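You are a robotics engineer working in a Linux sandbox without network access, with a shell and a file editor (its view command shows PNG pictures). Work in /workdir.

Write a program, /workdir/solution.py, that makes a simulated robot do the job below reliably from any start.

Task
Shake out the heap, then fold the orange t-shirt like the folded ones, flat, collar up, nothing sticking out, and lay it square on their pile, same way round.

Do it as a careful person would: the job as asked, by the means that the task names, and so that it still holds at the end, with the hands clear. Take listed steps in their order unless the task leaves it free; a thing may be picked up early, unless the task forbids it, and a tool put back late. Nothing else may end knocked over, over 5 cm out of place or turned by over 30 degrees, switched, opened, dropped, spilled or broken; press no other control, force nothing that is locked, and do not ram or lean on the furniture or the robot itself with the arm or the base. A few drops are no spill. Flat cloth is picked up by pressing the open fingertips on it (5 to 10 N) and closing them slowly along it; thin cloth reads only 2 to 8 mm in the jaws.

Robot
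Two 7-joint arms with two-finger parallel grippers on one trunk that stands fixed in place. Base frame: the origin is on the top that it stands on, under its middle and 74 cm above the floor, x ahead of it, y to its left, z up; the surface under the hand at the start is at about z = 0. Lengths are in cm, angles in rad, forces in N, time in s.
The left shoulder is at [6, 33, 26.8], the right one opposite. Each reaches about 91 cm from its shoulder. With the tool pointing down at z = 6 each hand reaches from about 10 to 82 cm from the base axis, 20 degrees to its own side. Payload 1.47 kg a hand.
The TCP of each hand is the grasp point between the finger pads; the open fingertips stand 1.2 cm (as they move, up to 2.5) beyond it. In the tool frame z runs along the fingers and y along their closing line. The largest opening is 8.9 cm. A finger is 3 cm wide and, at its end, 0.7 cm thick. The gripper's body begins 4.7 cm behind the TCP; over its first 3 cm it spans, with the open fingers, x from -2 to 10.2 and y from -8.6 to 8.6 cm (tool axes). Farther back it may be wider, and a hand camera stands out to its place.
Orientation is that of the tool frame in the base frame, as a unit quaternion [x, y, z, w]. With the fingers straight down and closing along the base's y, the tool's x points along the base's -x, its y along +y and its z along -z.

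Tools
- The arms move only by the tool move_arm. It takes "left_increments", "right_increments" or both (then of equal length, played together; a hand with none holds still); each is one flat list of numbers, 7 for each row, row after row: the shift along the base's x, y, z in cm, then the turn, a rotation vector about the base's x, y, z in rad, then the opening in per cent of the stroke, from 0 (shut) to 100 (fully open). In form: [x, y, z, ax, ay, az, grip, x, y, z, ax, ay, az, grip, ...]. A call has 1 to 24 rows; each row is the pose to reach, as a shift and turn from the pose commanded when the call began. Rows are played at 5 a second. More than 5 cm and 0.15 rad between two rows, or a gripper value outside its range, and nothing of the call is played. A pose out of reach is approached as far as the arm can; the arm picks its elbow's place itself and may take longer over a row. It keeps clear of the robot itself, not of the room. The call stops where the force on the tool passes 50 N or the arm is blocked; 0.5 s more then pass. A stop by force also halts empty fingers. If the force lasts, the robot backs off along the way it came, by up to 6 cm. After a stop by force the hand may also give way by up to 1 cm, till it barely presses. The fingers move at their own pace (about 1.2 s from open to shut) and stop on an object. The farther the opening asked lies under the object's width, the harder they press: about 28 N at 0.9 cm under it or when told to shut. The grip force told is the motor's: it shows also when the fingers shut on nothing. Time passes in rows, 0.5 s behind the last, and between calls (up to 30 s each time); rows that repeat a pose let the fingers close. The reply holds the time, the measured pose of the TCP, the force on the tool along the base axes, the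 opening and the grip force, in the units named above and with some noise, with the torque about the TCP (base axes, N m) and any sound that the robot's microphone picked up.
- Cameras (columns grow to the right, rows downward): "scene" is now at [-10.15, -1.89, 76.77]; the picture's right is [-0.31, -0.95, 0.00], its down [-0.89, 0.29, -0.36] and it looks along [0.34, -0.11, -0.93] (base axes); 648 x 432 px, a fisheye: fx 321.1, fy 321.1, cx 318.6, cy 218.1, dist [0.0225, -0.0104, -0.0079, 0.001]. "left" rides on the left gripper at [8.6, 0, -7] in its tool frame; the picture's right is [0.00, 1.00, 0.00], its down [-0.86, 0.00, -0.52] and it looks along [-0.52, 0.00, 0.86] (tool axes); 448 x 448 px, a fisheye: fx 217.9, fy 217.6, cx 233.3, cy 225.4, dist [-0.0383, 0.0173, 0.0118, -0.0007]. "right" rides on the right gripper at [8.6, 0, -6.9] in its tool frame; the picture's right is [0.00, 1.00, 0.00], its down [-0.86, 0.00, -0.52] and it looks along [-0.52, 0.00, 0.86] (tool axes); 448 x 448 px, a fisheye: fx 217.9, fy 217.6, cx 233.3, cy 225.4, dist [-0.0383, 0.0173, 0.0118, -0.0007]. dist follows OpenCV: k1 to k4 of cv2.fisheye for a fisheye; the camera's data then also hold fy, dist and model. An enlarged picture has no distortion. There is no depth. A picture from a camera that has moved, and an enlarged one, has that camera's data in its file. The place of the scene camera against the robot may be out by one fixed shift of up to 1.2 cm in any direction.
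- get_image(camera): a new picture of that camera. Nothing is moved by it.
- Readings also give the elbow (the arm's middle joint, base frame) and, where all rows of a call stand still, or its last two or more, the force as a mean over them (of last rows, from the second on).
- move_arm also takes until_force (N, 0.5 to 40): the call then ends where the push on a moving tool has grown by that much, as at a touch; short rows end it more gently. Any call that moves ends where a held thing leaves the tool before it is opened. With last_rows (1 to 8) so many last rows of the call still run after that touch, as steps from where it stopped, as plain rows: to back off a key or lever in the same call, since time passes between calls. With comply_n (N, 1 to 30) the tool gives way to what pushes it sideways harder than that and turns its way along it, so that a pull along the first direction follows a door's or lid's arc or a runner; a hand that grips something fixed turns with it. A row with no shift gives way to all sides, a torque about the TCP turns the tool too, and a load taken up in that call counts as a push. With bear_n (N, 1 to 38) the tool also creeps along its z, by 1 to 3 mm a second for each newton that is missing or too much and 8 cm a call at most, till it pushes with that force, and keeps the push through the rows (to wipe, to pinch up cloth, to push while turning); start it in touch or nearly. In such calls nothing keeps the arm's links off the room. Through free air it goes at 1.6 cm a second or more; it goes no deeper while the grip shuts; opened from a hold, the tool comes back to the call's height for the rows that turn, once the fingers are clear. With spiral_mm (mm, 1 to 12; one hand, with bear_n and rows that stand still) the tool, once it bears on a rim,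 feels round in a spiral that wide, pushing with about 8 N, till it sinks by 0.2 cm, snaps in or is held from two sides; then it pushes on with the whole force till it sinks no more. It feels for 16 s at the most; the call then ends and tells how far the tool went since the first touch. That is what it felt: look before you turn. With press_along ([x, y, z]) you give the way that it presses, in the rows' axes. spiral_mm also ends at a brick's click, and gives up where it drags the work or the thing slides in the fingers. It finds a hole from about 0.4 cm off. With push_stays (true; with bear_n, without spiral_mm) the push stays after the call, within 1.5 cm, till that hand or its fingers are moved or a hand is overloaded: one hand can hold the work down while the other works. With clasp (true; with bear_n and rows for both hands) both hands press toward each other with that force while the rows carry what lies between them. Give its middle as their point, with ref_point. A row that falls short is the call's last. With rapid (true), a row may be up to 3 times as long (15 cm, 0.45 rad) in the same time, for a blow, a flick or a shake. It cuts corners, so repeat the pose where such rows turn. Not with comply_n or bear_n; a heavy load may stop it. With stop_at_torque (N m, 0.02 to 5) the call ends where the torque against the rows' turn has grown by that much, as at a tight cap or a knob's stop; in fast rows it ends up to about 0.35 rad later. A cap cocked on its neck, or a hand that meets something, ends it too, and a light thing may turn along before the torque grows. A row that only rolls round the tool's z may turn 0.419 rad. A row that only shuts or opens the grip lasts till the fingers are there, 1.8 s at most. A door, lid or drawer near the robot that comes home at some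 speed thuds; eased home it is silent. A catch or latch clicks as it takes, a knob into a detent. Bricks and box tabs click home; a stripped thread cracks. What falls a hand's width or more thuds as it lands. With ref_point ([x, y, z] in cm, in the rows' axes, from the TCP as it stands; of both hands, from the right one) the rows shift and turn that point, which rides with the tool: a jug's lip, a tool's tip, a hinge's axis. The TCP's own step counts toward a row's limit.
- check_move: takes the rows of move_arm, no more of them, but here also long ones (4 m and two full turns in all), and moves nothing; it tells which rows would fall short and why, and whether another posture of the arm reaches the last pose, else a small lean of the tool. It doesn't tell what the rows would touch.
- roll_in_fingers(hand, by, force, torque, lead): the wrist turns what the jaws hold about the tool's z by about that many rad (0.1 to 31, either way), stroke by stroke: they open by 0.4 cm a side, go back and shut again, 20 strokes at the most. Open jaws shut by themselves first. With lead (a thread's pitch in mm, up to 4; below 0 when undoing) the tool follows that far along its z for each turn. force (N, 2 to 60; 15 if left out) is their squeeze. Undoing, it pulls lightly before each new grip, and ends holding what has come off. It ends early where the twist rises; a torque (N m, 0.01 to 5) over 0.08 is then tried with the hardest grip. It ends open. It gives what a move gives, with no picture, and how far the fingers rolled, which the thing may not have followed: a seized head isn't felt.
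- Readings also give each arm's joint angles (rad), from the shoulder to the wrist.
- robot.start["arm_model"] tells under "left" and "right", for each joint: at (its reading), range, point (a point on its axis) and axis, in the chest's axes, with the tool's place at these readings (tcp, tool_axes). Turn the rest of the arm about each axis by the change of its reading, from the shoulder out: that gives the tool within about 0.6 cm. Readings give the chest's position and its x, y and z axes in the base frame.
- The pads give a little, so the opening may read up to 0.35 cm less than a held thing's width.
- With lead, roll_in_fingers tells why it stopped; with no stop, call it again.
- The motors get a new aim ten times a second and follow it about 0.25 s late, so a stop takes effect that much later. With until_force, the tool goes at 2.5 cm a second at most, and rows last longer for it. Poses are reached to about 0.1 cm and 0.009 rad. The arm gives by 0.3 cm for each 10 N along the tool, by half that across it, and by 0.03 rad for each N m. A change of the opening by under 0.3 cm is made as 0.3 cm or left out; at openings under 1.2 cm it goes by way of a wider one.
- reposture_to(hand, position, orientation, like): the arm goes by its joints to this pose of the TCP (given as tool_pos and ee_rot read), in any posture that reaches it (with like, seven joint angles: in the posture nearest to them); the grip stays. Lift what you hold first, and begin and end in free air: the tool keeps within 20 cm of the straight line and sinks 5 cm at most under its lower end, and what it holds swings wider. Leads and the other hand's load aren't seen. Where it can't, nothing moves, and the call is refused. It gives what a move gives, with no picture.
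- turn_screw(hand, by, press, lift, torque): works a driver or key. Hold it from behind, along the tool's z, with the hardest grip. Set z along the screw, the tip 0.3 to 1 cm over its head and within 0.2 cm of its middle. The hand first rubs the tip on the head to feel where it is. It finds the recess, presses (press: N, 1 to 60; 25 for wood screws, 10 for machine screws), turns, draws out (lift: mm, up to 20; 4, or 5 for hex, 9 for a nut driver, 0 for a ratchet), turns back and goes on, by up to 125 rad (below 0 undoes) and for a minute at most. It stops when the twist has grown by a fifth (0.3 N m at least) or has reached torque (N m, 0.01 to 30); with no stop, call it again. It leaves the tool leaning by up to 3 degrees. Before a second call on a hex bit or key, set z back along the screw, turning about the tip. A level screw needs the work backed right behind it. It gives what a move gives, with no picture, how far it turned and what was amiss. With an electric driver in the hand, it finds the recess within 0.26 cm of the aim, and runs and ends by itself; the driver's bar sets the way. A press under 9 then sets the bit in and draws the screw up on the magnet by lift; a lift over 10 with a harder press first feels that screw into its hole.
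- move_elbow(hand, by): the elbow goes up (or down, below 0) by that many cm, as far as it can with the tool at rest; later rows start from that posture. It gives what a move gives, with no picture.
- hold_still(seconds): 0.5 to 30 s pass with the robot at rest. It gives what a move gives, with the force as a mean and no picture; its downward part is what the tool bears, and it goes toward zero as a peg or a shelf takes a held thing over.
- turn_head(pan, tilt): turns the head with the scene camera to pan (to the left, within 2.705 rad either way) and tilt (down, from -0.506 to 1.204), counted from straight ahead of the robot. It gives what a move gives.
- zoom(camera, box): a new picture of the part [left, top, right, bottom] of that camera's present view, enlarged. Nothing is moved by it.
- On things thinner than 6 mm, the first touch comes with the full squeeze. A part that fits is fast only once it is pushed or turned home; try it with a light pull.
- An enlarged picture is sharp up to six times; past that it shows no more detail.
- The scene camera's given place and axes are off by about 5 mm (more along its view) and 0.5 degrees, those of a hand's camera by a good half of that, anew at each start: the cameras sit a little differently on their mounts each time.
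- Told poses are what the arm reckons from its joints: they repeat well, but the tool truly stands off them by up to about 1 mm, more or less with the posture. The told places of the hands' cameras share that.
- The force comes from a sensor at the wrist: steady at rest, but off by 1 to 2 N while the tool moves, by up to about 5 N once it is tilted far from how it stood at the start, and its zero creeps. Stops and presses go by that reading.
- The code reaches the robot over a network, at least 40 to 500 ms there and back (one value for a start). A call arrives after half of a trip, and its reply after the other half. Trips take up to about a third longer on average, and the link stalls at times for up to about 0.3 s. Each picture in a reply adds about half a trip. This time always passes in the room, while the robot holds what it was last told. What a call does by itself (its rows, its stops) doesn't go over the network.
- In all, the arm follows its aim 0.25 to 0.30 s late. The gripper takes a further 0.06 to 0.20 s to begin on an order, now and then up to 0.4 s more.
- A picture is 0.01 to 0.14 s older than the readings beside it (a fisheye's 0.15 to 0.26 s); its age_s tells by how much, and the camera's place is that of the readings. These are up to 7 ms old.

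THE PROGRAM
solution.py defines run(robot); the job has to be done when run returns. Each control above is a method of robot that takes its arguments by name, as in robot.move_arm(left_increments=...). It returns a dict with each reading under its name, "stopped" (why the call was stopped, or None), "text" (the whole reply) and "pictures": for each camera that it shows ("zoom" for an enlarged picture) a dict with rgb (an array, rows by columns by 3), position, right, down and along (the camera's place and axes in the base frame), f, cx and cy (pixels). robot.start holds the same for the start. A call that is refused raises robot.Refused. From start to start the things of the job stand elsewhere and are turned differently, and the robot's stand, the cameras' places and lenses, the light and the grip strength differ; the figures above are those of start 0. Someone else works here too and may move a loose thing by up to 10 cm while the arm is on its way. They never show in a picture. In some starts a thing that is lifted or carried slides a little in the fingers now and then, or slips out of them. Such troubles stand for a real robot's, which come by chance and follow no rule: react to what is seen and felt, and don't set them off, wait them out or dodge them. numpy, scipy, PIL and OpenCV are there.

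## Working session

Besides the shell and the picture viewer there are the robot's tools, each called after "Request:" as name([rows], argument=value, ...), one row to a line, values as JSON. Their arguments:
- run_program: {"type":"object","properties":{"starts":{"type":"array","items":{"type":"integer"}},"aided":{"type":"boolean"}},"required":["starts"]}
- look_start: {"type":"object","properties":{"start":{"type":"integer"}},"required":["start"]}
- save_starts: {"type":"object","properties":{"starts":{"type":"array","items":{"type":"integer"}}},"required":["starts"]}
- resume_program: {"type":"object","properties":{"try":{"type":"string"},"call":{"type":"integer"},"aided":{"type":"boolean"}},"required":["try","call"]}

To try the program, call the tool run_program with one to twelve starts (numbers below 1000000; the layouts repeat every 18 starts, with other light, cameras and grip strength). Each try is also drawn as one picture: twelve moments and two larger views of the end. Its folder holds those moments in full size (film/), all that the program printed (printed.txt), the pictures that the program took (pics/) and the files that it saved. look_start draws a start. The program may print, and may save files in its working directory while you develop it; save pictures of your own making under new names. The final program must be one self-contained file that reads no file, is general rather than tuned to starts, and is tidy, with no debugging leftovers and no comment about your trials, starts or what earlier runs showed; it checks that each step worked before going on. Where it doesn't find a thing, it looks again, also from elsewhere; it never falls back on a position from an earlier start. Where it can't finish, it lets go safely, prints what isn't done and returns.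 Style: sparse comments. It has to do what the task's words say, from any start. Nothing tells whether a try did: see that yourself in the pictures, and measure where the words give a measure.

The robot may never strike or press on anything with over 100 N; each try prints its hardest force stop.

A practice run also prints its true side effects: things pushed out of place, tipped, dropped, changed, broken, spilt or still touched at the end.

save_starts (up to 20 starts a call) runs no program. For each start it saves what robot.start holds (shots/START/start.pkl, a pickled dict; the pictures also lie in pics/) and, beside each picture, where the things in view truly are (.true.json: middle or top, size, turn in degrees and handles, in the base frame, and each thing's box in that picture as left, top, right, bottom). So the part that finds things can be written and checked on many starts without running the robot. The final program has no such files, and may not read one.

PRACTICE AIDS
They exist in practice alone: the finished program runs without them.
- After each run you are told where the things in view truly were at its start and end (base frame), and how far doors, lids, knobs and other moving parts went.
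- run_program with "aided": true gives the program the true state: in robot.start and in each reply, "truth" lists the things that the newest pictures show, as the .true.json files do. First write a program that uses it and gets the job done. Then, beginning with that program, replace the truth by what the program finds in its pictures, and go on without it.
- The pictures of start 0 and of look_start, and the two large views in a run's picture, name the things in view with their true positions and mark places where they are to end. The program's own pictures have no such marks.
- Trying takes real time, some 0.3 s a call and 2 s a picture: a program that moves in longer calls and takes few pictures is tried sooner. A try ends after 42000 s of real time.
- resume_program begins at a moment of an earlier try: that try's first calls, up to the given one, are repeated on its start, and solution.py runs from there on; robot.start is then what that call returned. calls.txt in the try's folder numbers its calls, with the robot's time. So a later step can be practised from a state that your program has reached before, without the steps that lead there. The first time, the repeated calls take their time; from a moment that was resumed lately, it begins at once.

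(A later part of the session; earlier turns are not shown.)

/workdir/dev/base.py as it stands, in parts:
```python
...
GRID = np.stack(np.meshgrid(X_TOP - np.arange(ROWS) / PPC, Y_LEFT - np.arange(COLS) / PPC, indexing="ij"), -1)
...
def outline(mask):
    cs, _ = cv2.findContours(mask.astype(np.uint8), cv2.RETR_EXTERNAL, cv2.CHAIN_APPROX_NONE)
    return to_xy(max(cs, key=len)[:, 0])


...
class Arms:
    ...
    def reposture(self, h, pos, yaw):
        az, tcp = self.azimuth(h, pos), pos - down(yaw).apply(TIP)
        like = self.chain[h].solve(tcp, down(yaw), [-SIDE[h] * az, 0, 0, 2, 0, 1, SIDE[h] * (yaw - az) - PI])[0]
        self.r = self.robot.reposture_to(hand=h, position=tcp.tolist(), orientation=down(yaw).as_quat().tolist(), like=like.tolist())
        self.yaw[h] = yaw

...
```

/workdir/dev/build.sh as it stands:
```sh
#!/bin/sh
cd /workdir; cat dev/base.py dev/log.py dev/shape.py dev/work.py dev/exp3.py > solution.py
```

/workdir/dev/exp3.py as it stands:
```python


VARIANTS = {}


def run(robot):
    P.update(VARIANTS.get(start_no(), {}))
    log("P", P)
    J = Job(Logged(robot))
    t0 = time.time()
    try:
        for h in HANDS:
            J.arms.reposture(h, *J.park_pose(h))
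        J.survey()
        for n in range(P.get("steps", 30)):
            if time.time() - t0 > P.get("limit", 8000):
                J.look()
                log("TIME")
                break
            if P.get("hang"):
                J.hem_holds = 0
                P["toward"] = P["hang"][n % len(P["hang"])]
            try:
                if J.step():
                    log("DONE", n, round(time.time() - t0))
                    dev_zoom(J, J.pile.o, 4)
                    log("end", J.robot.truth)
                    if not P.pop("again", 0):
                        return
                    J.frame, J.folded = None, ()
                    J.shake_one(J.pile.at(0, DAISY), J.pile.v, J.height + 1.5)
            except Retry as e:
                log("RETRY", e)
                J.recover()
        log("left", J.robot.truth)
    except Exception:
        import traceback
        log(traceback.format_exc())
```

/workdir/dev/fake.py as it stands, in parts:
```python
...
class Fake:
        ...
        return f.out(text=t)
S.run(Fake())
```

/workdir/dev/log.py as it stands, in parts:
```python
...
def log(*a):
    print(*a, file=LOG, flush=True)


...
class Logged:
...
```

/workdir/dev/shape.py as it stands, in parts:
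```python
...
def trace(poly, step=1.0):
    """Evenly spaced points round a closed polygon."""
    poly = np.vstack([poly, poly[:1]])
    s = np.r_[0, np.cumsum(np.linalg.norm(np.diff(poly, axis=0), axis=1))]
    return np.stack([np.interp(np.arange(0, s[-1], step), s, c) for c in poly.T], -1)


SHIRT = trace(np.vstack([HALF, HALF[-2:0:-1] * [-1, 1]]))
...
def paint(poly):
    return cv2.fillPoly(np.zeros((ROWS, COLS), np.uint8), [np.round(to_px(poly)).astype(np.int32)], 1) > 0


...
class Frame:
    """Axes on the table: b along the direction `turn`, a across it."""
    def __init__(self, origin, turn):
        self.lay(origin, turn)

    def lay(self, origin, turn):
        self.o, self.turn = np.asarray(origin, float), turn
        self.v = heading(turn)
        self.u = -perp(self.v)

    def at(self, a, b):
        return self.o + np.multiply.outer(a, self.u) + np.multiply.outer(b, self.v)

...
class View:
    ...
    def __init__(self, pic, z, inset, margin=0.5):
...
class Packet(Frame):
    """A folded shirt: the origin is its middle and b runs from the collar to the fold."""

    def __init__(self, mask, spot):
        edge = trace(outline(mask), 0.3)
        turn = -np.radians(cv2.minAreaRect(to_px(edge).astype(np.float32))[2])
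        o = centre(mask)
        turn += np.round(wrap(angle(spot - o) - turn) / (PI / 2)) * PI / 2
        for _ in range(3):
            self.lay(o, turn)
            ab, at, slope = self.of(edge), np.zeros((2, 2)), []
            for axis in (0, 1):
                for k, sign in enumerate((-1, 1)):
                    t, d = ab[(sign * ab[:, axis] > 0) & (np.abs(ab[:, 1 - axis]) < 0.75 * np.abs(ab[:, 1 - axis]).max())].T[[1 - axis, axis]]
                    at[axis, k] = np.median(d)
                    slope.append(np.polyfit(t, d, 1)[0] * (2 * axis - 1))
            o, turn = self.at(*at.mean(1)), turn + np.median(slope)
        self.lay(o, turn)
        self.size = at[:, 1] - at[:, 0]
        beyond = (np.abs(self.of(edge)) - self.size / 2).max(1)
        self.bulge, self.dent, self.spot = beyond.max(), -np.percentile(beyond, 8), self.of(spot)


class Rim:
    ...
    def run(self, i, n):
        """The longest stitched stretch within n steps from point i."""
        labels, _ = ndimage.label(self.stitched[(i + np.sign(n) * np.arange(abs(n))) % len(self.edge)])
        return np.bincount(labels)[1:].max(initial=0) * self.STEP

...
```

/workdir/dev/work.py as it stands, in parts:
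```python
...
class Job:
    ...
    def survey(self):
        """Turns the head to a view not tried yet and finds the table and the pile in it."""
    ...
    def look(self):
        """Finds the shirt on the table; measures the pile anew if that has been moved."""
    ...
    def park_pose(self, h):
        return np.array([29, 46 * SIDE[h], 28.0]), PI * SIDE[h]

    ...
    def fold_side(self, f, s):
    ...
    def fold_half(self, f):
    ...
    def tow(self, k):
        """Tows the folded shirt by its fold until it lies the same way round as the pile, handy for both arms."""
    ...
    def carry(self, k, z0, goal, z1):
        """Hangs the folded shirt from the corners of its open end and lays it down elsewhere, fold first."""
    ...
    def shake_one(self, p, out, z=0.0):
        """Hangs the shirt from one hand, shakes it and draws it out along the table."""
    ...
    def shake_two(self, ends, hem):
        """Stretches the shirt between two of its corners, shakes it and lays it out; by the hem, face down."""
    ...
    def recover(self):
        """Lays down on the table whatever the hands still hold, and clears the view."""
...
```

View /workdir/pics/m.png

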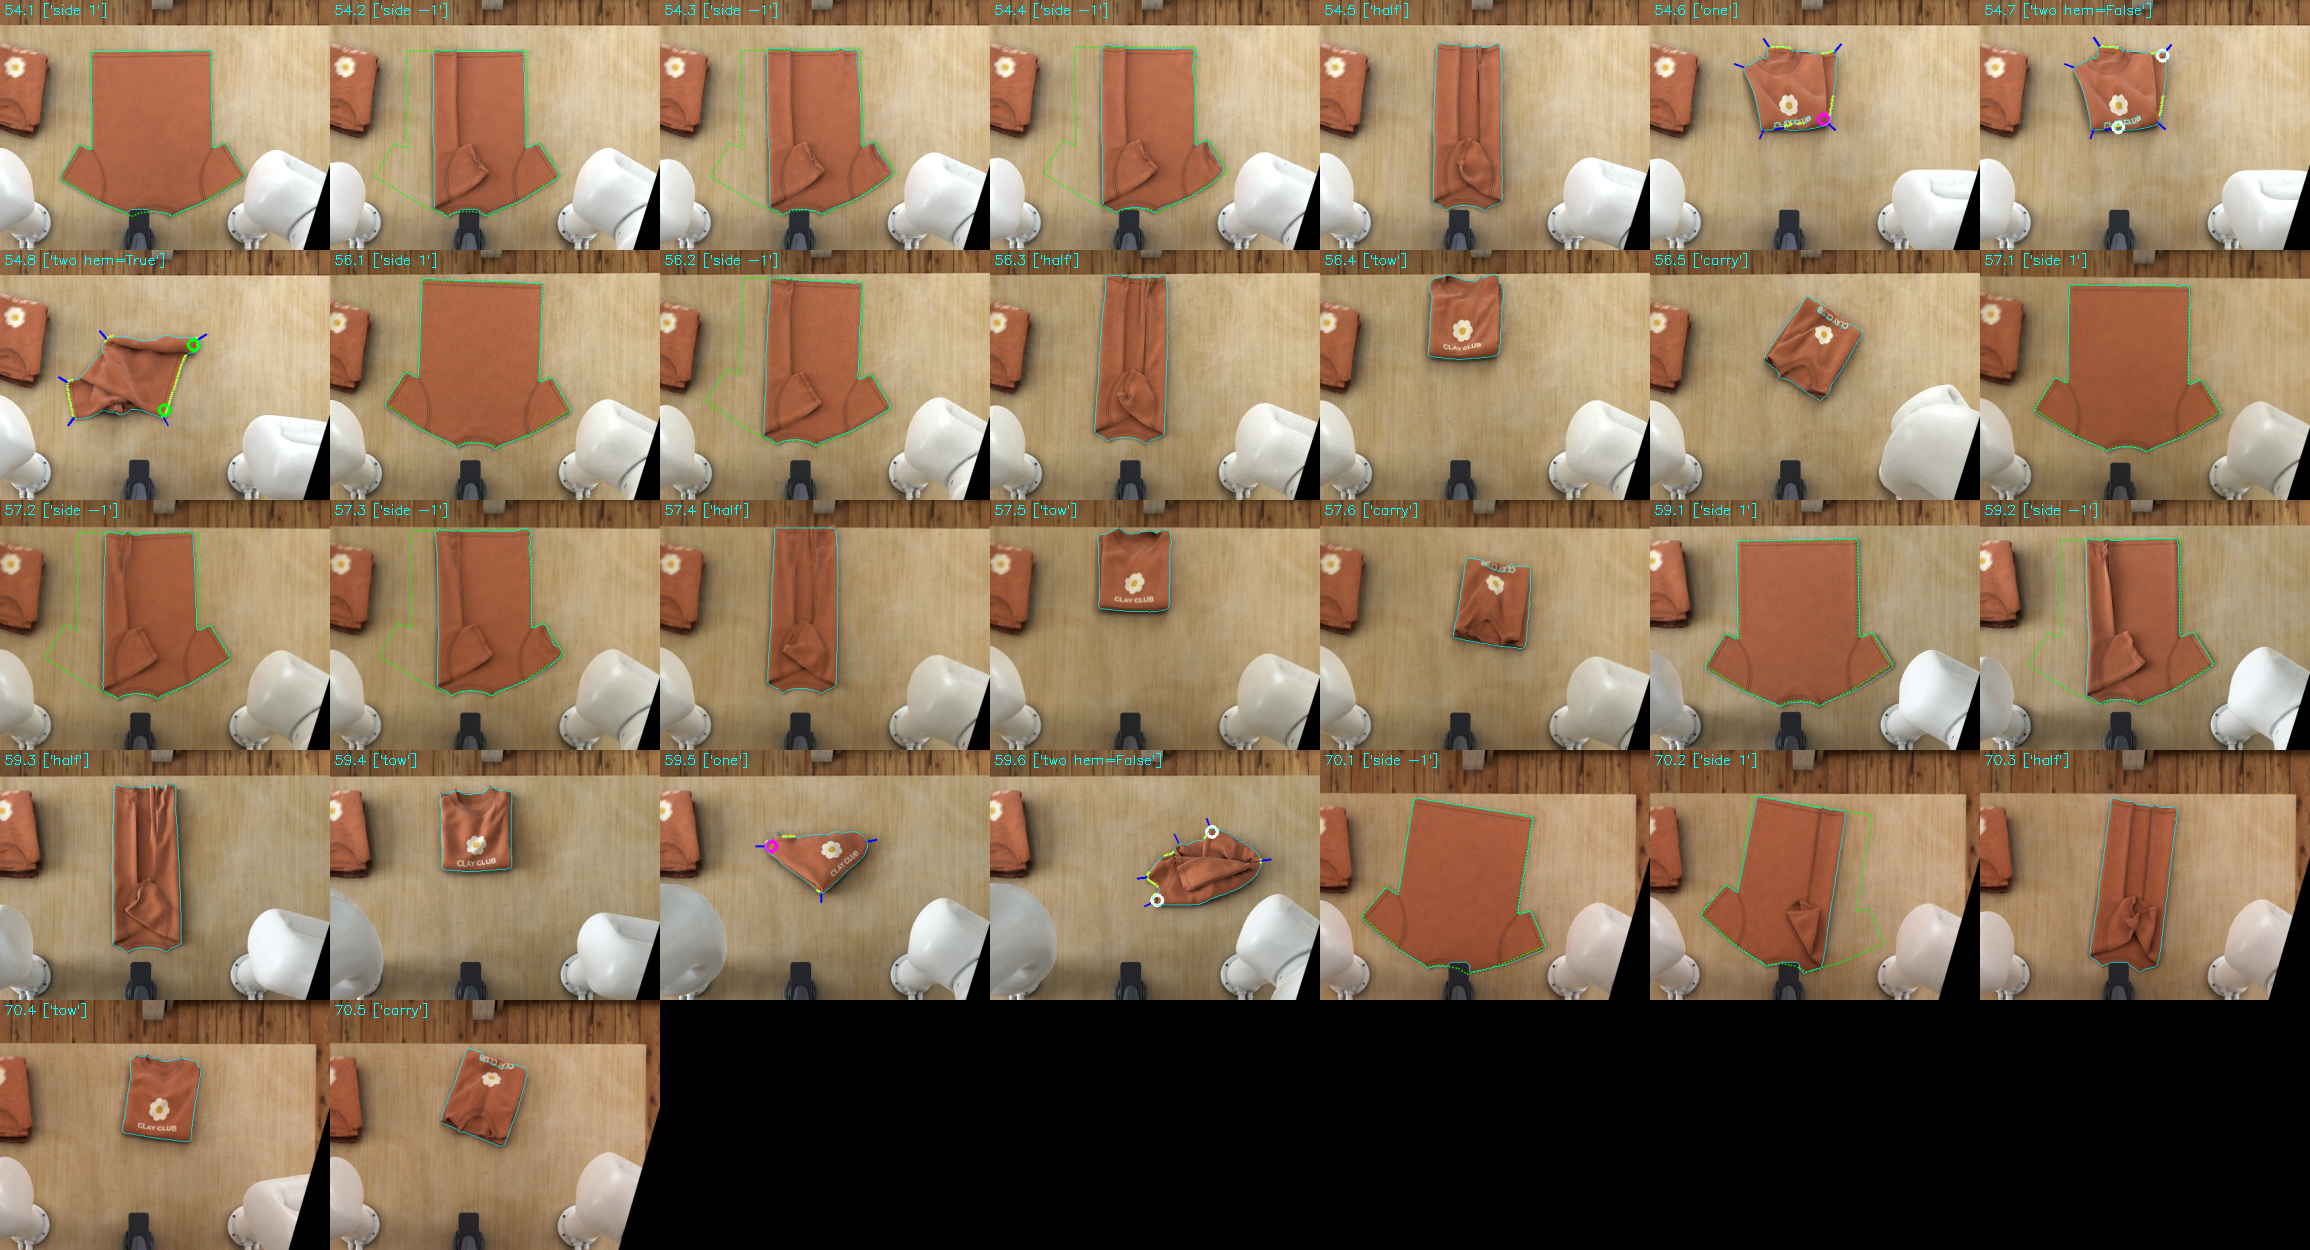

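```bash
cd /workdir/dev; python - <<'E'
s=open('shape.py').read()
s=s.replace('''    def __init__(self, mask, spot):
        edge = trace(outline(mask), 0.3)
''','''    def __init__(self, mask, spot):
        hull = paint(cv2.convexHull(outline(mask).astype(np.float32))[:, 0])
        mask = mask | hull & (np.linalg.norm(GRID - spot, axis=-1) < 10)  # the lettering can pass for table
        edge = trace(outline(mask), 0.3)
''')
open('shape.py','w').write(s)
E
./build.sh; python t8.py 11 54,56,57,59,70,55 | grep -o "^[0-9.]* \|pile \[.*shift\|packet[^|]*" | paste -sd' ' | sed 's/ \([0-9][0-9]\.[0-9] \) /\n\1/g' | grep "pile\|packet"
cat > fake2.py <<'E'
"""Dry run of single ops with the stand-in robot: reach and row limits."""
import sys,re
src=open('/workdir/dev/fake.py').read().replace('S.run(Fake())','')
exec(src)
S.dev_look=lambda *a:None
J=S.Job(S.Logged(Fake()))
for h in S.HANDS: J.arms.reposture(h,*J.park_pose(h))
J.survey(); J.look(); J.register=lambda pts:dict.fromkeys(pts,0)
def attempt(name,fn):
    S.log('==',name)
    try: fn()
    except S.Retry as e: S.log('RETRY',e); J.recover()
far=J.far=float(sys.argv[2])
for faces in (True,False):
    J.hanging=lambda x,top:(48,faces)
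    for ends in ([(np.array([far-8,10.]),np.array([0,1.])),(np.array([far-40,8.]),np.array([0,1.]))],
                 [(np.array([far-8,-24.]),np.array([0.2,-1.])),(np.array([far-40,-18.]),np.array([0.2,-1.]))],
                 [(np.array([12,14.]),np.array([-1,0.])),(np.array([12,-18.]),np.array([-1,0.]))],
                 [(np.array([far-2,12.]),np.array([1,0.])),(np.array([far-2,-20.]),np.array([1,0.]))]):
        attempt(f'hem {faces} {ends[0][0]}',lambda:J.shake_two(ends,True))
attempt('nonhem',lambda:J.shake_two([(np.array([36,-5.]),np.array([0,1.])),(np.array([40,-42.]),np.array([0.5,-.85]))],False))
attempt('one',lambda:J.shake_one(np.array([28,-18.]),np.array([-.7,.7])))
attempt('one pile',lambda:J.shake_one(J.pile.at(0,4),J.pile.v,5))
for f in (S.Frame((max(far-50,11)-2,-2),-0.1),S.Frame((59.5,-4),np.pi)):
    f.hem=0; J.mask=S.paint(f.at(*S.SHIRT.T)); J.folded=()
    for s_ in (1,-1): attempt(f'side {f.o} {s_}',lambda:J.fold_side(f,s_))
    attempt('half',lambda:J.fold_half(f))
    k=S.Packet(S.paint(f.at(np.array([-10.5,10.5,10.5,-10.5]),np.array([0,0,24,24]))),f.at(0,17))
    attempt('tow',lambda:J.tow(k))
k.lay((42,-6),-0.3); attempt('carry',lambda:J.carry(k,0,J.pile,J.height))
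k.lay(J.pile.o,J.pile.turn); attempt('back',lambda:J.carry(k,J.height+1.5,S.Frame((42,-5),J.pile.turn),0))
E
for a in "1 61" "4 56" "10 61" "0 66"; do set -- $a; python fake2.py $1 $2 2>&1 | tail -3; echo "## $a"; grep -E "==|REACH|RETRY" /tmp/dry_start$1/log.txt | sed -E 's/ t=.*(REACH.*)/ \1/' | grep -B1 -E "REACH|RETRY" | grep -v "^--" | cut -c1-150; done
```

```text
54.1  pile [45.89595567 37.69723913] 75.37714673529246 [20.50283352 22.88277845] 3.9018712201243835 shift
54.6 packet [46.9 -1.6] 3.12 [24.1 22.9] bulge 3.2 dent 1.1 spot [1.5 4.9] 
56.1 pile [44.28936259 40.14753823] 73.70405864843654 [20.53663998 22.8620075 ] 3.9978222330088933 shift
56.4 packet [53.3 -2.1] 3.12 [21.6 24.6] bulge 0.9 dent 0.8 spot [0.9 3.7]
56.5 packet [44.4 -7.4] -0.59 [21.4 24.7] bulge 0.8 dent 0.5 spot [0.4 5.1]
57.1 pile [46.90117707 38.90206942] 77.29378250605964 [20.46483305 22.79837995] 3.6460952700306626 shift
57.4 57.5  packet [52.3 -1.7] -3.16 [21.4 24.1] bulge 0.9 dent 0.5 spot [-0.1  3.5]
57.6 packet [ 42.7 -10.8] -0.16 [21.1 25. ] bulge 0.8 dent 0.4 spot [-0.6  5.8]
59.1 pile [47.70703    40.22073186] 90.9773368675397 [20.5750992 22.6917541] 3.6662566902197335 shift
59.4 packet [49.3 -2.2] 3.17 [21.2 24. ] bulge 1.6 dent 0.5 spot [0.1 4.1]
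59.5 packet [41.3 -7. ] -0.92 [16.  15.9] bulge 6.1 dent 0.7 spot [-0.1  3.8] 
59.6 70.1  pile [43.06061695 42.22741475] 88.39324869458096 [20.46458872 22.80700639] 3.7604435698661796 shift
70.4 packet [44.1 -6.9] 3.0 [20.8 24.1] bulge 1.2 dent 0.3 spot [0.2 3.3]
70.5 packet [44.6 -5.1] -0.35 [20.6 24.7] bulge 0.4 dent 0.4 spot [-0.2  5.6]
55.1 pile [43.13042866 39.8025079 ] 84.69290604726599 [20.66540224 22.75483288] 3.3104309721809635 shift
## 1 61
== hem True [ 53. -24.]
#30 let_go:move_arm REACH right row 4 err 2.3 q [ 1.5 -0.5  0.   3.1 -0.1  1.3 -0.4]
== one pile
#113 move:move_arm REACH left row 9 err 35.1 q [ 1.1  1.1  0.  -0.  -0.   2.  -0. ]
#114 move:move_arm REACH left row 12 err 47.7 q [ 0.3  2.   0.  -0.  -0.   3.  -0.8]
#115 let_go:move_arm REACH left row 4 err 48.5 q [ 0.2  2.   0.  -0.  -0.   3.1 -0.9]
#116 park:move_arm REACH left row 4 err 54.9 q [-0.3  2.   0.  -0.  -1.5  3.1 -1.9]
== side [ 9. -2.] 1
#117 pinch:move_arm REACH left row 7 err 9.7 q [ 1.1  1.5  0.  -0.  -0.1  1.7  1. ]
#118 pinch:move_arm REACH left row 3 err 37.7 q [ 1.1  1.9  0.  -0.  -0.1  2.   1. ]
#119 pinch:move_arm REACH left row 3 err 41.8 q [ 1.1  2.   0.  -0.  -0.1  2.1  1. ]
#120 move:move_arm REACH left row 12 err 46.6 q [ 0.9  2.   0.  -0.  -0.2  2.7  0.6]
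#121 let_go:move_arm REACH left row 5 err 48.2 q [ 0.9  2.   0.  -0.  -0.3  2.8  0.5]
#122 park:move_arm REACH left row 6 err 54.8 q [-0.2  2.   0.  -0.  -1.5  3.1 -1.8]
== side [ 9. -2.] -1
#123 pinch:move_arm REACH left row 7 err 50.7 q [ 1.   2.   0.  -0.  -1.   3.1 -0.3]
#124 pinch:move_arm REACH left row 3 err 49.2 q [ 0.7  2.   0.  -0.   1.1  3.1  1.6]
#125 pinch:move_arm REACH left row 3 err 49.2 q [ 0.7  2.   0.  -0.   1.1  3.1  1.6]
#126 move:move_arm REACH left row 12 err 46.0 q [ 1.   2.   0.  -0.   0.8  3.   1.7]
#127 let_go:move_arm REACH left row 5 err 45.3 q [ 1.1  2.   0.  -0.   0.8  3.   1.7]
#128 park:move_arm REACH left row 6 err 55.2 q [-0.6  2.   0.  -0.   1.4  3.1  0.9]
== half
#129 pinch:move_arm REACH left row 5 err 42.7 q [ 0.6  1.9  0.  -0.  -0.   2.6  2. ]
#130 pinch:move_arm REACH left row 3 err 43.9 q [ 0.6  2.   0.  -0.  -0.   2.5  2. ]
#131 pinch:move_arm REACH left row 3 err 43.9 q [ 0.6  2.   0.  -0.  -0.   2.5  2. ]
#132 move:move_arm REACH left row 18 err 48.4 q [ 1.2  2.   0.  -0.   0.   3.1  2.7]
#133 let_go:move_arm REACH right row 6 err 2.1 q [ 1.4 -0.6  0.   3.1  0.   0.7  3. ]
#134 park:move_arm REACH right row 1 err 2.1 q [ 1.4 -0.9  0.   2.9  0.   1.1  3. ]
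== side [59.5 -4. ] 1
#141 pinch:move_arm REACH left row 6 err 51.2 q [ 0.3  2.   0.  -0.   1.   3.1  1.5]
#142 pinch:move_arm REACH left row 3 err 49.6 q [ 0.4  2.   0.  -0.   0.5  3.1  1. ]
#143 pinch:move_arm REACH left row 3 err 49.5 q [ 0.5  2.   0.  -0.   0.5  3.1  1. ]
#144 move:move_arm REACH left row 13 err 46.1 q [ 1.  2.  0. -0. -0.  3.  1.]
#145 let_go:move_arm REACH left row 5 err 46.4 q [ 1.1  2.   0.  -0.  -0.   2.9  1.1]
#146 park:move_arm REACH left row 6 err 54.8 q [-0.2  2.   0.  -0.  -1.5  3.1 -1.8]
== side [59.5 -4. ] -1
#147 pinch:move_arm REACH left row 6 err 30.4 q [ 0.9  1.7  0.  -0.  -0.3  1.9  0.8]
#148 pinch:move_arm REACH left row 3 err 46.2 q [ 0.9  2.   0.  -0.  -0.3  2.1  0.8]
#149 pinch:move_arm REACH left row 3 err 46.2 q [ 0.9  2.   0.  -0.  -0.3  2.1  0.8]
#150 move:move_arm REACH left row 12 err 48.5 q [ 0.9  2.   0.  -0.  -0.3  2.4  0.6]
#151 let_go:move_arm REACH left row 5 err 50.7 q [ 0.8  2.   0.  -0.  -0.4  2.5  0.5]
#152 park:move_arm REACH left row 6 err 54.8 q [-0.2  2.   0.  -0.  -1.5  3.1 -1.8]
== half
#153 pinch:move_arm REACH left row 5 err 54.0 q [ 0.6  2.   0.  -0.   1.5  2.4  3. ]
#154 pinch:move_arm REACH left row 3 err 49.3 q [ 0.7  2.   0.  -0.   1.3  2.6  3. ]
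#155 pinch:move_arm REACH left row 3 err 49.3 q [ 0.7  2.   0.  -0.   1.3  2.6  3. ]
#156 move:move_arm REACH left row 18 err 44.8 q [ 0.6  2.   0.  -0.  -0.   2.7  2.1]
#157 let_go:move_arm REACH left row 5 err 47.0 q [ 0.5  2.   0.  -0.  -0.   2.6  2.1]
#158 park:move_arm REACH left row 6 err 54.8 q [-0.2  2.   0.  -0.  -1.5  3.1 -1.8]
== carry
#166 pinch:move_arm REACH left row 4 err 49.9 q [ 0.8  2.   0.  -0.   0.   3.1  2.1]
#167 pinch:move_arm REACH left row 3 err 45.4 q [ 0.8  2.   0.  -0.  -0.   2.9  2.1]
#168 pinch:move_arm REACH left row 3 err 45.4 q [ 0.8  2.   0.  -0.  -0.   2.9  2.1]
#169 move:move_arm REACH left row 9 err 65.7 q [ 0.9  2.   0.  -0.  -1.   2.7  1.1]
#170 move:move_arm REACH left row 15 err 69.6 q [-0.7  2.   0.  -0.   1.3  2.5  2.2]
#171 move:move_arm REACH left row 12 err 51.3 q [-0.9  2.   0.  -0.   1.   2.9  1.6]
#172 let_go:move_arm REACH left row 4 err 52.4 q [-1.   2.   0.  -0.   1.2  2.9  1.7]
#173 park:move_arm REACH left row 7 err 54.9 q [-0.7  2.   0.  -0.   1.5  3.1  0.9]
== back
#174 pinch:move_arm REACH left row 7 err 51.2 q [-0.7  2.   0.  -0.   0.9  3.1  1.9]
#175 pinch:move_arm REACH left row 3 err 48.7 q [-0.6  2.   0.  -0.   0.3  3.1  1.3]
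#176 pinch:move_arm REACH left row 14 err 48.6 q [-0.6  2.   0.  -0.   0.2  3.1  1.2]
#177 move:move_arm REACH left row 8 err 63.4 q [-0.7  2.   0.  -0.   1.2  2.7  2.1]
#178 move:move_arm REACH left row 14 err 66.2 q [ 1.   2.   0.  -0.  -1.2  2.3  1.1]
#179 move:move_arm REACH left row 13 err 47.5 q [ 1.1  2.   0.  -0.  -0.7  2.8  1.9]
#180 let_go:move_arm REACH left row 4 err 48.0 q [ 1.2  2.   0.  -0.  -0.9  2.8  1.9]
#181 park:move_arm REACH right row 6 err 4.6 q [-0.5 -0.2  0.   2.  -3.  -1.3  2.6]
## 4 56
== hem True [ 48. -24.]
#30 let_go:move_arm REACH right row 4 err 2.2 q [ 1.5 -0.5  0.   3.1 -0.1  1.3 -0.4]
== one pile
#113 move:move_arm REACH left row 7 err 0.7 q [ 1.1  0.4  0.   0.5  0.   1.3 -0. ]
== half
#133 let_go:move_arm REACH right row 6 err 2.1 q [ 1.4 -0.6  0.   3.1  0.   0.7  3. ]
#134 park:move_arm REACH right row 1 err 2.1 q [ 1.4 -0.9  0.   2.9  0.   1.1  3. ]
== tow
#162 move:move_arm REACH right row 14 err 0.9 q [ 0.7 -0.5  0.   3.1 -0.   0.5  1.3]
== back
#178 move:move_arm REACH left row 16 err 9.8 q [ 0.7 -0.1  0.   2.3 -1.4  0.6  3. ]
#179 move:move_arm REACH right row 9 err 1.0 q [ 0.5 -0.1  0.   2.5 -3.  -0.2  2. ]
#180 let_go:move_arm REACH left row 2 err 2.0 q [ 1.   0.   0.   2.7 -0.6  0.3  3. ]
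#181 park:move_arm REACH right row 6 err 4.6 q [-0.5 -0.2  0.   2.  -3.  -1.3  2.6]
## 10 61
== hem True [ 53. -24.]
#30 let_go:move_arm REACH right row 4 err 1.6 q [ 1.5 -0.5  0.   3.1  0.1  1.3 -0.3]
== one pile
#113 move:move_arm REACH left row 9 err 34.4 q [ 1.1  1.1  0.  -0.  -0.   1.9 -0. ]
#114 move:move_arm REACH left row 12 err 47.2 q [ 0.4  2.   0.  -0.  -0.   3.  -0.7]
#115 let_go:move_arm REACH left row 4 err 48.5 q [ 0.3  2.   0.  -0.  -0.   3.1 -0.7]
#116 park:move_arm REACH left row 4 err 54.8 q [-0.3  2.   0.  -0.  -1.5  3.1 -1.9]
== side [ 9. -2.] 1
#117 pinch:move_arm REACH left row 7 err 9.6 q [ 1.1  1.5  0.  -0.  -0.1  1.7  1. ]
#118 pinch:move_arm REACH left row 3 err 38.1 q [ 1.1  1.9  0.  -0.  -0.1  2.   1. ]
#119 pinch:move_arm REACH left row 3 err 39.8 q [ 1.1  2.   0.  -0.  -0.1  2.   1. ]
#120 move:move_arm REACH left row 12 err 46.6 q [ 0.9  2.   0.  -0.  -0.2  2.7  0.6]
#121 let_go:move_arm REACH left row 5 err 48.2 q [ 0.9  2.   0.  -0.  -0.3  2.8  0.5]
#122 park:move_arm REACH left row 6 err 54.8 q [-0.2  2.   0.  -0.  -1.5  3.1 -1.8]
== side [ 9. -2.] -1
#123 pinch:move_arm REACH left row 7 err 50.7 q [ 1.   2.   0.  -0.  -1.   3.1 -0.3]
#124 pinch:move_arm REACH left row 3 err 49.2 q [ 0.7  2.   0.  -0.   1.1  3.1  1.6]
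#125 pinch:move_arm REACH left row 3 err 49.2 q [ 0.7  2.   0.  -0.   1.1  3.1  1.6]
#126 move:move_arm REACH left row 12 err 46.0 q [ 1.   2.   0.  -0.   0.8  3.   1.7]
#127 let_go:move_arm REACH left row 5 err 45.3 q [ 1.1  2.   0.  -0.   0.8  3.   1.7]
#128 park:move_arm REACH left row 6 err 55.2 q [-0.6  2.   0.  -0.   1.4  3.1  0.9]
== half
#129 pinch:move_arm REACH left row 5 err 42.3 q [ 0.6  1.9  0.  -0.  -0.   2.6  2. ]
#130 pinch:move_arm REACH left row 3 err 44.0 q [ 0.6  2.   0.  -0.  -0.   2.5  2. ]
#131 pinch:move_arm REACH left row 3 err 44.0 q [ 0.6  2.   0.  -0.  -0.   2.5  2. ]
#132 move:move_arm REACH left row 18 err 48.4 q [ 1.2  2.   0.  -0.   0.   3.1  2.7]
#133 let_go:move_arm REACH right row 6 err 2.1 q [ 1.4 -0.6  0.   3.1  0.   0.7  3. ]
#134 park:move_arm REACH right row 1 err 2.1 q [ 1.4 -0.9  0.   2.9  0.   1.1  3. ]
== side [59.5 -4. ] 1
#141 pinch:move_arm REACH left row 6 err 51.2 q [ 0.3  2.   0.  -0.   1.   3.1  1.5]
#142 pinch:move_arm REACH left row 3 err 49.6 q [ 0.4  2.   0.  -0.   0.5  3.1  1. ]
#143 pinch:move_arm REACH left row 3 err 49.5 q [ 0.5  2.   0.  -0.   0.5  3.1  1. ]
#144 move:move_arm REACH left row 13 err 46.1 q [ 1.  2.  0. -0. -0.  3.  1.]
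#145 let_go:move_arm REACH left row 5 err 46.4 q [ 1.1  2.   0.  -0.  -0.   2.9  1.1]
#146 park:move_arm REACH left row 6 err 54.8 q [-0.2  2.   0.  -0.  -1.5  3.1 -1.8]
== side [59.5 -4. ] -1
#147 pinch:move_arm REACH left row 6 err 34.7 q [ 0.9  1.8  0.  -0.  -0.3  2.   0.8]
#148 pinch:move_arm REACH left row 3 err 46.2 q [ 0.9  2.   0.  -0.  -0.3  2.1  0.8]
#149 pinch:move_arm REACH left row 3 err 46.2 q [ 0.9  2.   0.  -0.  -0.3  2.1  0.8]
#150 move:move_arm REACH left row 12 err 48.5 q [ 0.9  2.   0.  -0.  -0.3  2.3  0.6]
#151 let_go:move_arm REACH left row 5 err 50.8 q [ 0.8  2.   0.  -0.  -0.4  2.5  0.5]
#152 park:move_arm REACH left row 6 err 54.8 q [-0.2  2.   0.  -0.  -1.5  3.1 -1.8]
== half
#153 pinch:move_arm REACH left row 5 err 54.0 q [ 0.6  2.   0.  -0.   1.5  2.4  3. ]
#154 pinch:move_arm REACH left row 3 err 49.3 q [ 0.7  2.   0.  -0.   1.3  2.6  3. ]
#155 pinch:move_arm REACH left row 3 err 49.3 q [ 0.7  2.   0.  -0.   1.3  2.6  3. ]
#156 move:move_arm REACH left row 18 err 44.8 q [ 0.6  2.   0.  -0.  -0.   2.7  2.1]
#157 let_go:move_arm REACH left row 5 err 47.0 q [ 0.5  2.   0.  -0.  -0.   2.6  2.1]
#158 park:move_arm REACH left row 6 err 54.8 q [-0.2  2.   0.  -0.  -1.5  3.1 -1.8]
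== carry
#166 pinch:move_arm REACH left row 4 err 49.9 q [ 0.8  2.   0.  -0.   0.   3.1  2.1]
#167 pinch:move_arm REACH left row 3 err 45.4 q [ 0.8  2.   0.  -0.  -0.   2.9  2.1]
#168 pinch:move_arm REACH left row 3 err 45.4 q [ 0.8  2.   0.  -0.  -0.   2.9  2.1]
#169 move:move_arm REACH left row 9 err 65.7 q [ 0.9  2.   0.  -0.  -1.   2.7  1.1]
#170 move:move_arm REACH left row 14 err 70.8 q [-0.7  2.   0.  -0.   1.3  2.5  2.3]
#171 move:move_arm REACH left row 12 err 53.4 q [-0.9  2.   0.  -0.   1.2  2.9  1.8]
#172 let_go:move_arm REACH left row 4 err 54.9 q [-1.1  2.   0.  -0.   1.4  2.9  1.8]
#173 park:move_arm REACH left row 7 err 54.9 q [-0.7  2.   0.  -0.   1.5  3.1  0.9]
== back
#174 pinch:move_arm REACH left row 6 err 52.2 q [-0.6  2.   0.  -0.   1.2  3.1  2.2]
#175 pinch:move_arm REACH left row 3 err 49.8 q [-0.6  2.   0.  -0.   0.7  3.1  1.7]
#176 pinch:move_arm REACH left row 14 err 49.8 q [-0.6  2.   0.  -0.   0.7  3.1  1.7]
#177 move:move_arm REACH left row 8 err 64.1 q [-0.7  2.   0.  -0.   1.3  2.8  2.2]
#178 move:move_arm REACH left row 13 err 66.2 q [ 1.   2.   0.  -0.  -1.2  2.3  1.1]
#179 move:move_arm REACH left row 13 err 47.5 q [ 1.1  2.   0.  -0.  -0.7  2.8  1.9]
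#180 let_go:move_arm REACH left row 4 err 48.0 q [ 1.2  2.   0.  -0.  -0.9  2.8  1.9]
#181 park:move_arm REACH right row 6 err 4.6 q [-0.5 -0.2  0.   2.  -3.  -1.3  2.6]
## 0 66
== hem True [58. 10.]
#20 let_go:move_arm REACH left row 2 err 0.6 q [ 1.2 -0.4  0.   3.1 -0.2  1.  -0.2]
== hem True [ 58. -24.]
#30 let_go:move_arm REACH right row 4 err 2.4 q [ 1.2 -0.6  0.   3.1 -0.3  1.3  2.5]
== one pile
#113 move:move_arm REACH left row 9 err 34.4 q [ 1.1  1.1  0.  -0.   0.   1.9  0. ]
#114 move:move_arm REACH left row 12 err 47.5 q [ 0.3  2.   0.  -0.  -0.   3.  -0.7]
#115 let_go:move_arm REACH left row 4 err 48.5 q [ 0.3  2.   0.  -0.  -0.   3.1 -0.8]
#116 park:move_arm REACH left row 4 err 54.9 q [-0.3  2.   0.  -0.  -1.5  3.1 -1.9]
== side [14. -2.] 1
#117 pinch:move_arm REACH left row 8 err 12.9 q [ 1.1  1.6  0.  -0.  -0.3  1.7  1. ]
#118 pinch:move_arm REACH left row 3 err 45.3 q [ 1.1  2.   0.  -0.  -0.3  2.1  0.9]
#119 pinch:move_arm REACH left row 3 err 45.3 q [ 1.1  2.   0.  -0.  -0.3  2.1  0.9]
#120 move:move_arm REACH left row 12 err 48.4 q [ 0.9  2.   0.  -0.  -0.4  2.6  0.4]
#121 let_go:move_arm REACH left row 5 err 50.1 q [ 0.9  2.   0.  -0.  -0.5  2.7  0.3]
#122 park:move_arm REACH left row 7 err 54.8 q [-0.2  2.   0.  -0.  -1.5  3.1 -1.8]
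== side [14. -2.] -1
#123 pinch:move_arm REACH left row 6 err 51.6 q [ 1.1  2.   0.  -0.  -1.1  3.1 -0.2]
#124 pinch:move_arm REACH left row 3 err 50.0 q [ 1.   2.   0.  -0.  -0.6  3.1  0.3]
#125 pinch:move_arm REACH left row 3 err 50.0 q [ 1.   2.   0.  -0.  -0.6  3.1  0.3]
#126 move:move_arm REACH left row 12 err 48.4 q [ 1.1  2.   0.  -0.   0.   3.1  1. ]
#127 let_go:move_arm REACH left row 5 err 48.3 q [ 1.2  2.   0.  -0.   0.   3.1  1.1]
#128 park:move_arm REACH left row 5 err 55.2 q [-0.6  2.   0.  -0.   1.4  3.1  1. ]
== half
#129 pinch:move_arm REACH left row 5 err 41.2 q [ 0.5  1.9  0.  -0.  -0.   2.6  2. ]
#130 pinch:move_arm REACH left row 3 err 44.0 q [ 0.5  2.   0.  -0.  -0.   2.5  2. ]
#131 pinch:move_arm REACH left row 3 err 44.0 q [ 0.5  2.   0.  -0.  -0.   2.5  2. ]
#132 move:move_arm REACH left row 12 err 47.2 q [ 1.   2.   0.  -0.   0.   3.   2.4]
#133 let_go:move_arm REACH left row 7 err 48.7 q [ 1.2  2.   0.  -0.   0.3  3.1  3. ]
#134 park:move_arm REACH left row 7 err 55.2 q [-0.6  2.   0.  -0.   1.4  3.1  0.9]
== side [59.5 -4. ] 1
#141 pinch:move_arm REACH left row 6 err 51.2 q [ 0.3  2.   0.  -0.   1.   3.1  1.5]
#142 pinch:move_arm REACH left row 3 err 49.6 q [ 0.4  2.   0.  -0.   0.5  3.1  1. ]
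#143 pinch:move_arm REACH left row 3 err 49.5 q [ 0.5  2.   0.  -0.   0.5  3.1  1. ]
#144 move:move_arm REACH left row 13 err 46.1 q [ 1.  2.  0. -0.  0.  3.  1.]
#145 let_go:move_arm REACH left row 5 err 46.4 q [ 1.1  2.   0.  -0.   0.   2.9  1.1]
#146 park:move_arm REACH left row 6 err 54.8 q [-0.2  2.   0.  -0.  -1.5  3.1 -1.8]
== side [59.5 -4. ] -1
#147 pinch:move_arm REACH left row 6 err 34.7 q [ 0.9  1.8  0.  -0.  -0.3  2.   0.8]
#148 pinch:move_arm REACH left row 3 err 46.2 q [ 0.9  2.   0.  -0.  -0.3  2.1  0.8]
#149 pinch:move_arm REACH left row 3 err 46.2 q [ 0.9  2.   0.  -0.  -0.3  2.1  0.8]
#150 move:move_arm REACH left row 12 err 48.5 q [ 0.9  2.   0.  -0.  -0.3  2.3  0.6]
#151 let_go:move_arm REACH left row 5 err 50.8 q [ 0.8  2.   0.  -0.  -0.4  2.5  0.5]
#152 park:move_arm REACH left row 6 err 54.8 q [-0.2  2.   0.  -0.  -1.5  3.1 -1.8]
== half
#153 pinch:move_arm REACH left row 5 err 54.0 q [ 0.6  2.   0.  -0.   1.5  2.4  3. ]
#154 pinch:move_arm REACH left row 3 err 49.3 q [ 0.7  2.   0.  -0.   1.3  2.6  3. ]
#155 pinch:move_arm REACH left row 3 err 49.3 q [ 0.7  2.   0.  -0.   1.3  2.6  3. ]
#156 move:move_arm REACH left row 18 err 44.8 q [ 0.6  2.   0.  -0.  -0.   2.7  2.1]
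#157 let_go:move_arm REACH left row 5 err 47.0 q [ 0.5  2.   0.  -0.  -0.   2.6  2.1]
#158 park:move_arm REACH left row 6 err 54.8 q [-0.2  2.   0.  -0.  -1.5  3.1 -1.8]
== carry
#166 pinch:move_arm REACH left row 4 err 49.9 q [ 0.8  2.   0.  -0.   0.   3.1  2.1]
#167 pinch:move_arm REACH left row 3 err 45.4 q [ 0.8  2.   0.  -0.  -0.   2.9  2.1]
#168 pinch:move_arm REACH left row 3 err 45.4 q [ 0.8  2.   0.  -0.  -0.   2.9  2.1]
#169 move:move_arm REACH left row 9 err 65.7 q [ 0.9  2.   0.  -0.  -1.   2.7  1.1]
#170 move:move_arm REACH left row 14 err 68.4 q [-0.6  2.   0.  -0.   1.2  2.4  2.1]
#171 move:move_arm REACH left row 12 err 50.1 q [-0.8  2.   0.  -0.   0.9  2.9  1.5]
#172 let_go:move_arm REACH left row 4 err 50.9 q [-0.9  2.   0.  -0.   1.1  2.9  1.5]
#173 park:move_arm REACH left row 7 err 54.9 q [-0.7  2.   0.  -0.   1.5  3.1  0.9]
== back
#174 pinch:move_arm REACH left row 7 err 51.0 q [-0.6  2.   0.  -0.   0.7  3.1  1.6]
#175 pinch:move_arm REACH left row 3 err 48.5 q [-0.5  2.   0.  -0.   0.   3.1  0.9]
#176 pinch:move_arm REACH left row 14 err 48.5 q [-0.5  2.   0.  -0.   0.   3.1  0.9]
#177 move:move_arm REACH left row 8 err 62.8 q [-0.6  2.   0.  -0.   1.2  2.7  2. ]
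#178 move:move_arm REACH left row 14 err 69.9 q [ 0.9  2.   0.  -0.  -1.1  2.5  1. ]
#179 move:move_arm REACH left row 13 err 49.0 q [ 1.   2.   0.  -0.  -0.7  2.9  1.7]
#180 let_go:move_arm REACH left row 4 err 49.6 q [ 1.1  2.   0.  -0.  -0.8  2.9  1.7]
#181 park:move_arm REACH left row 6 err 54.8 q [-0.2  2.   0.  -0.  -1.5  3.1 -1.8]
```

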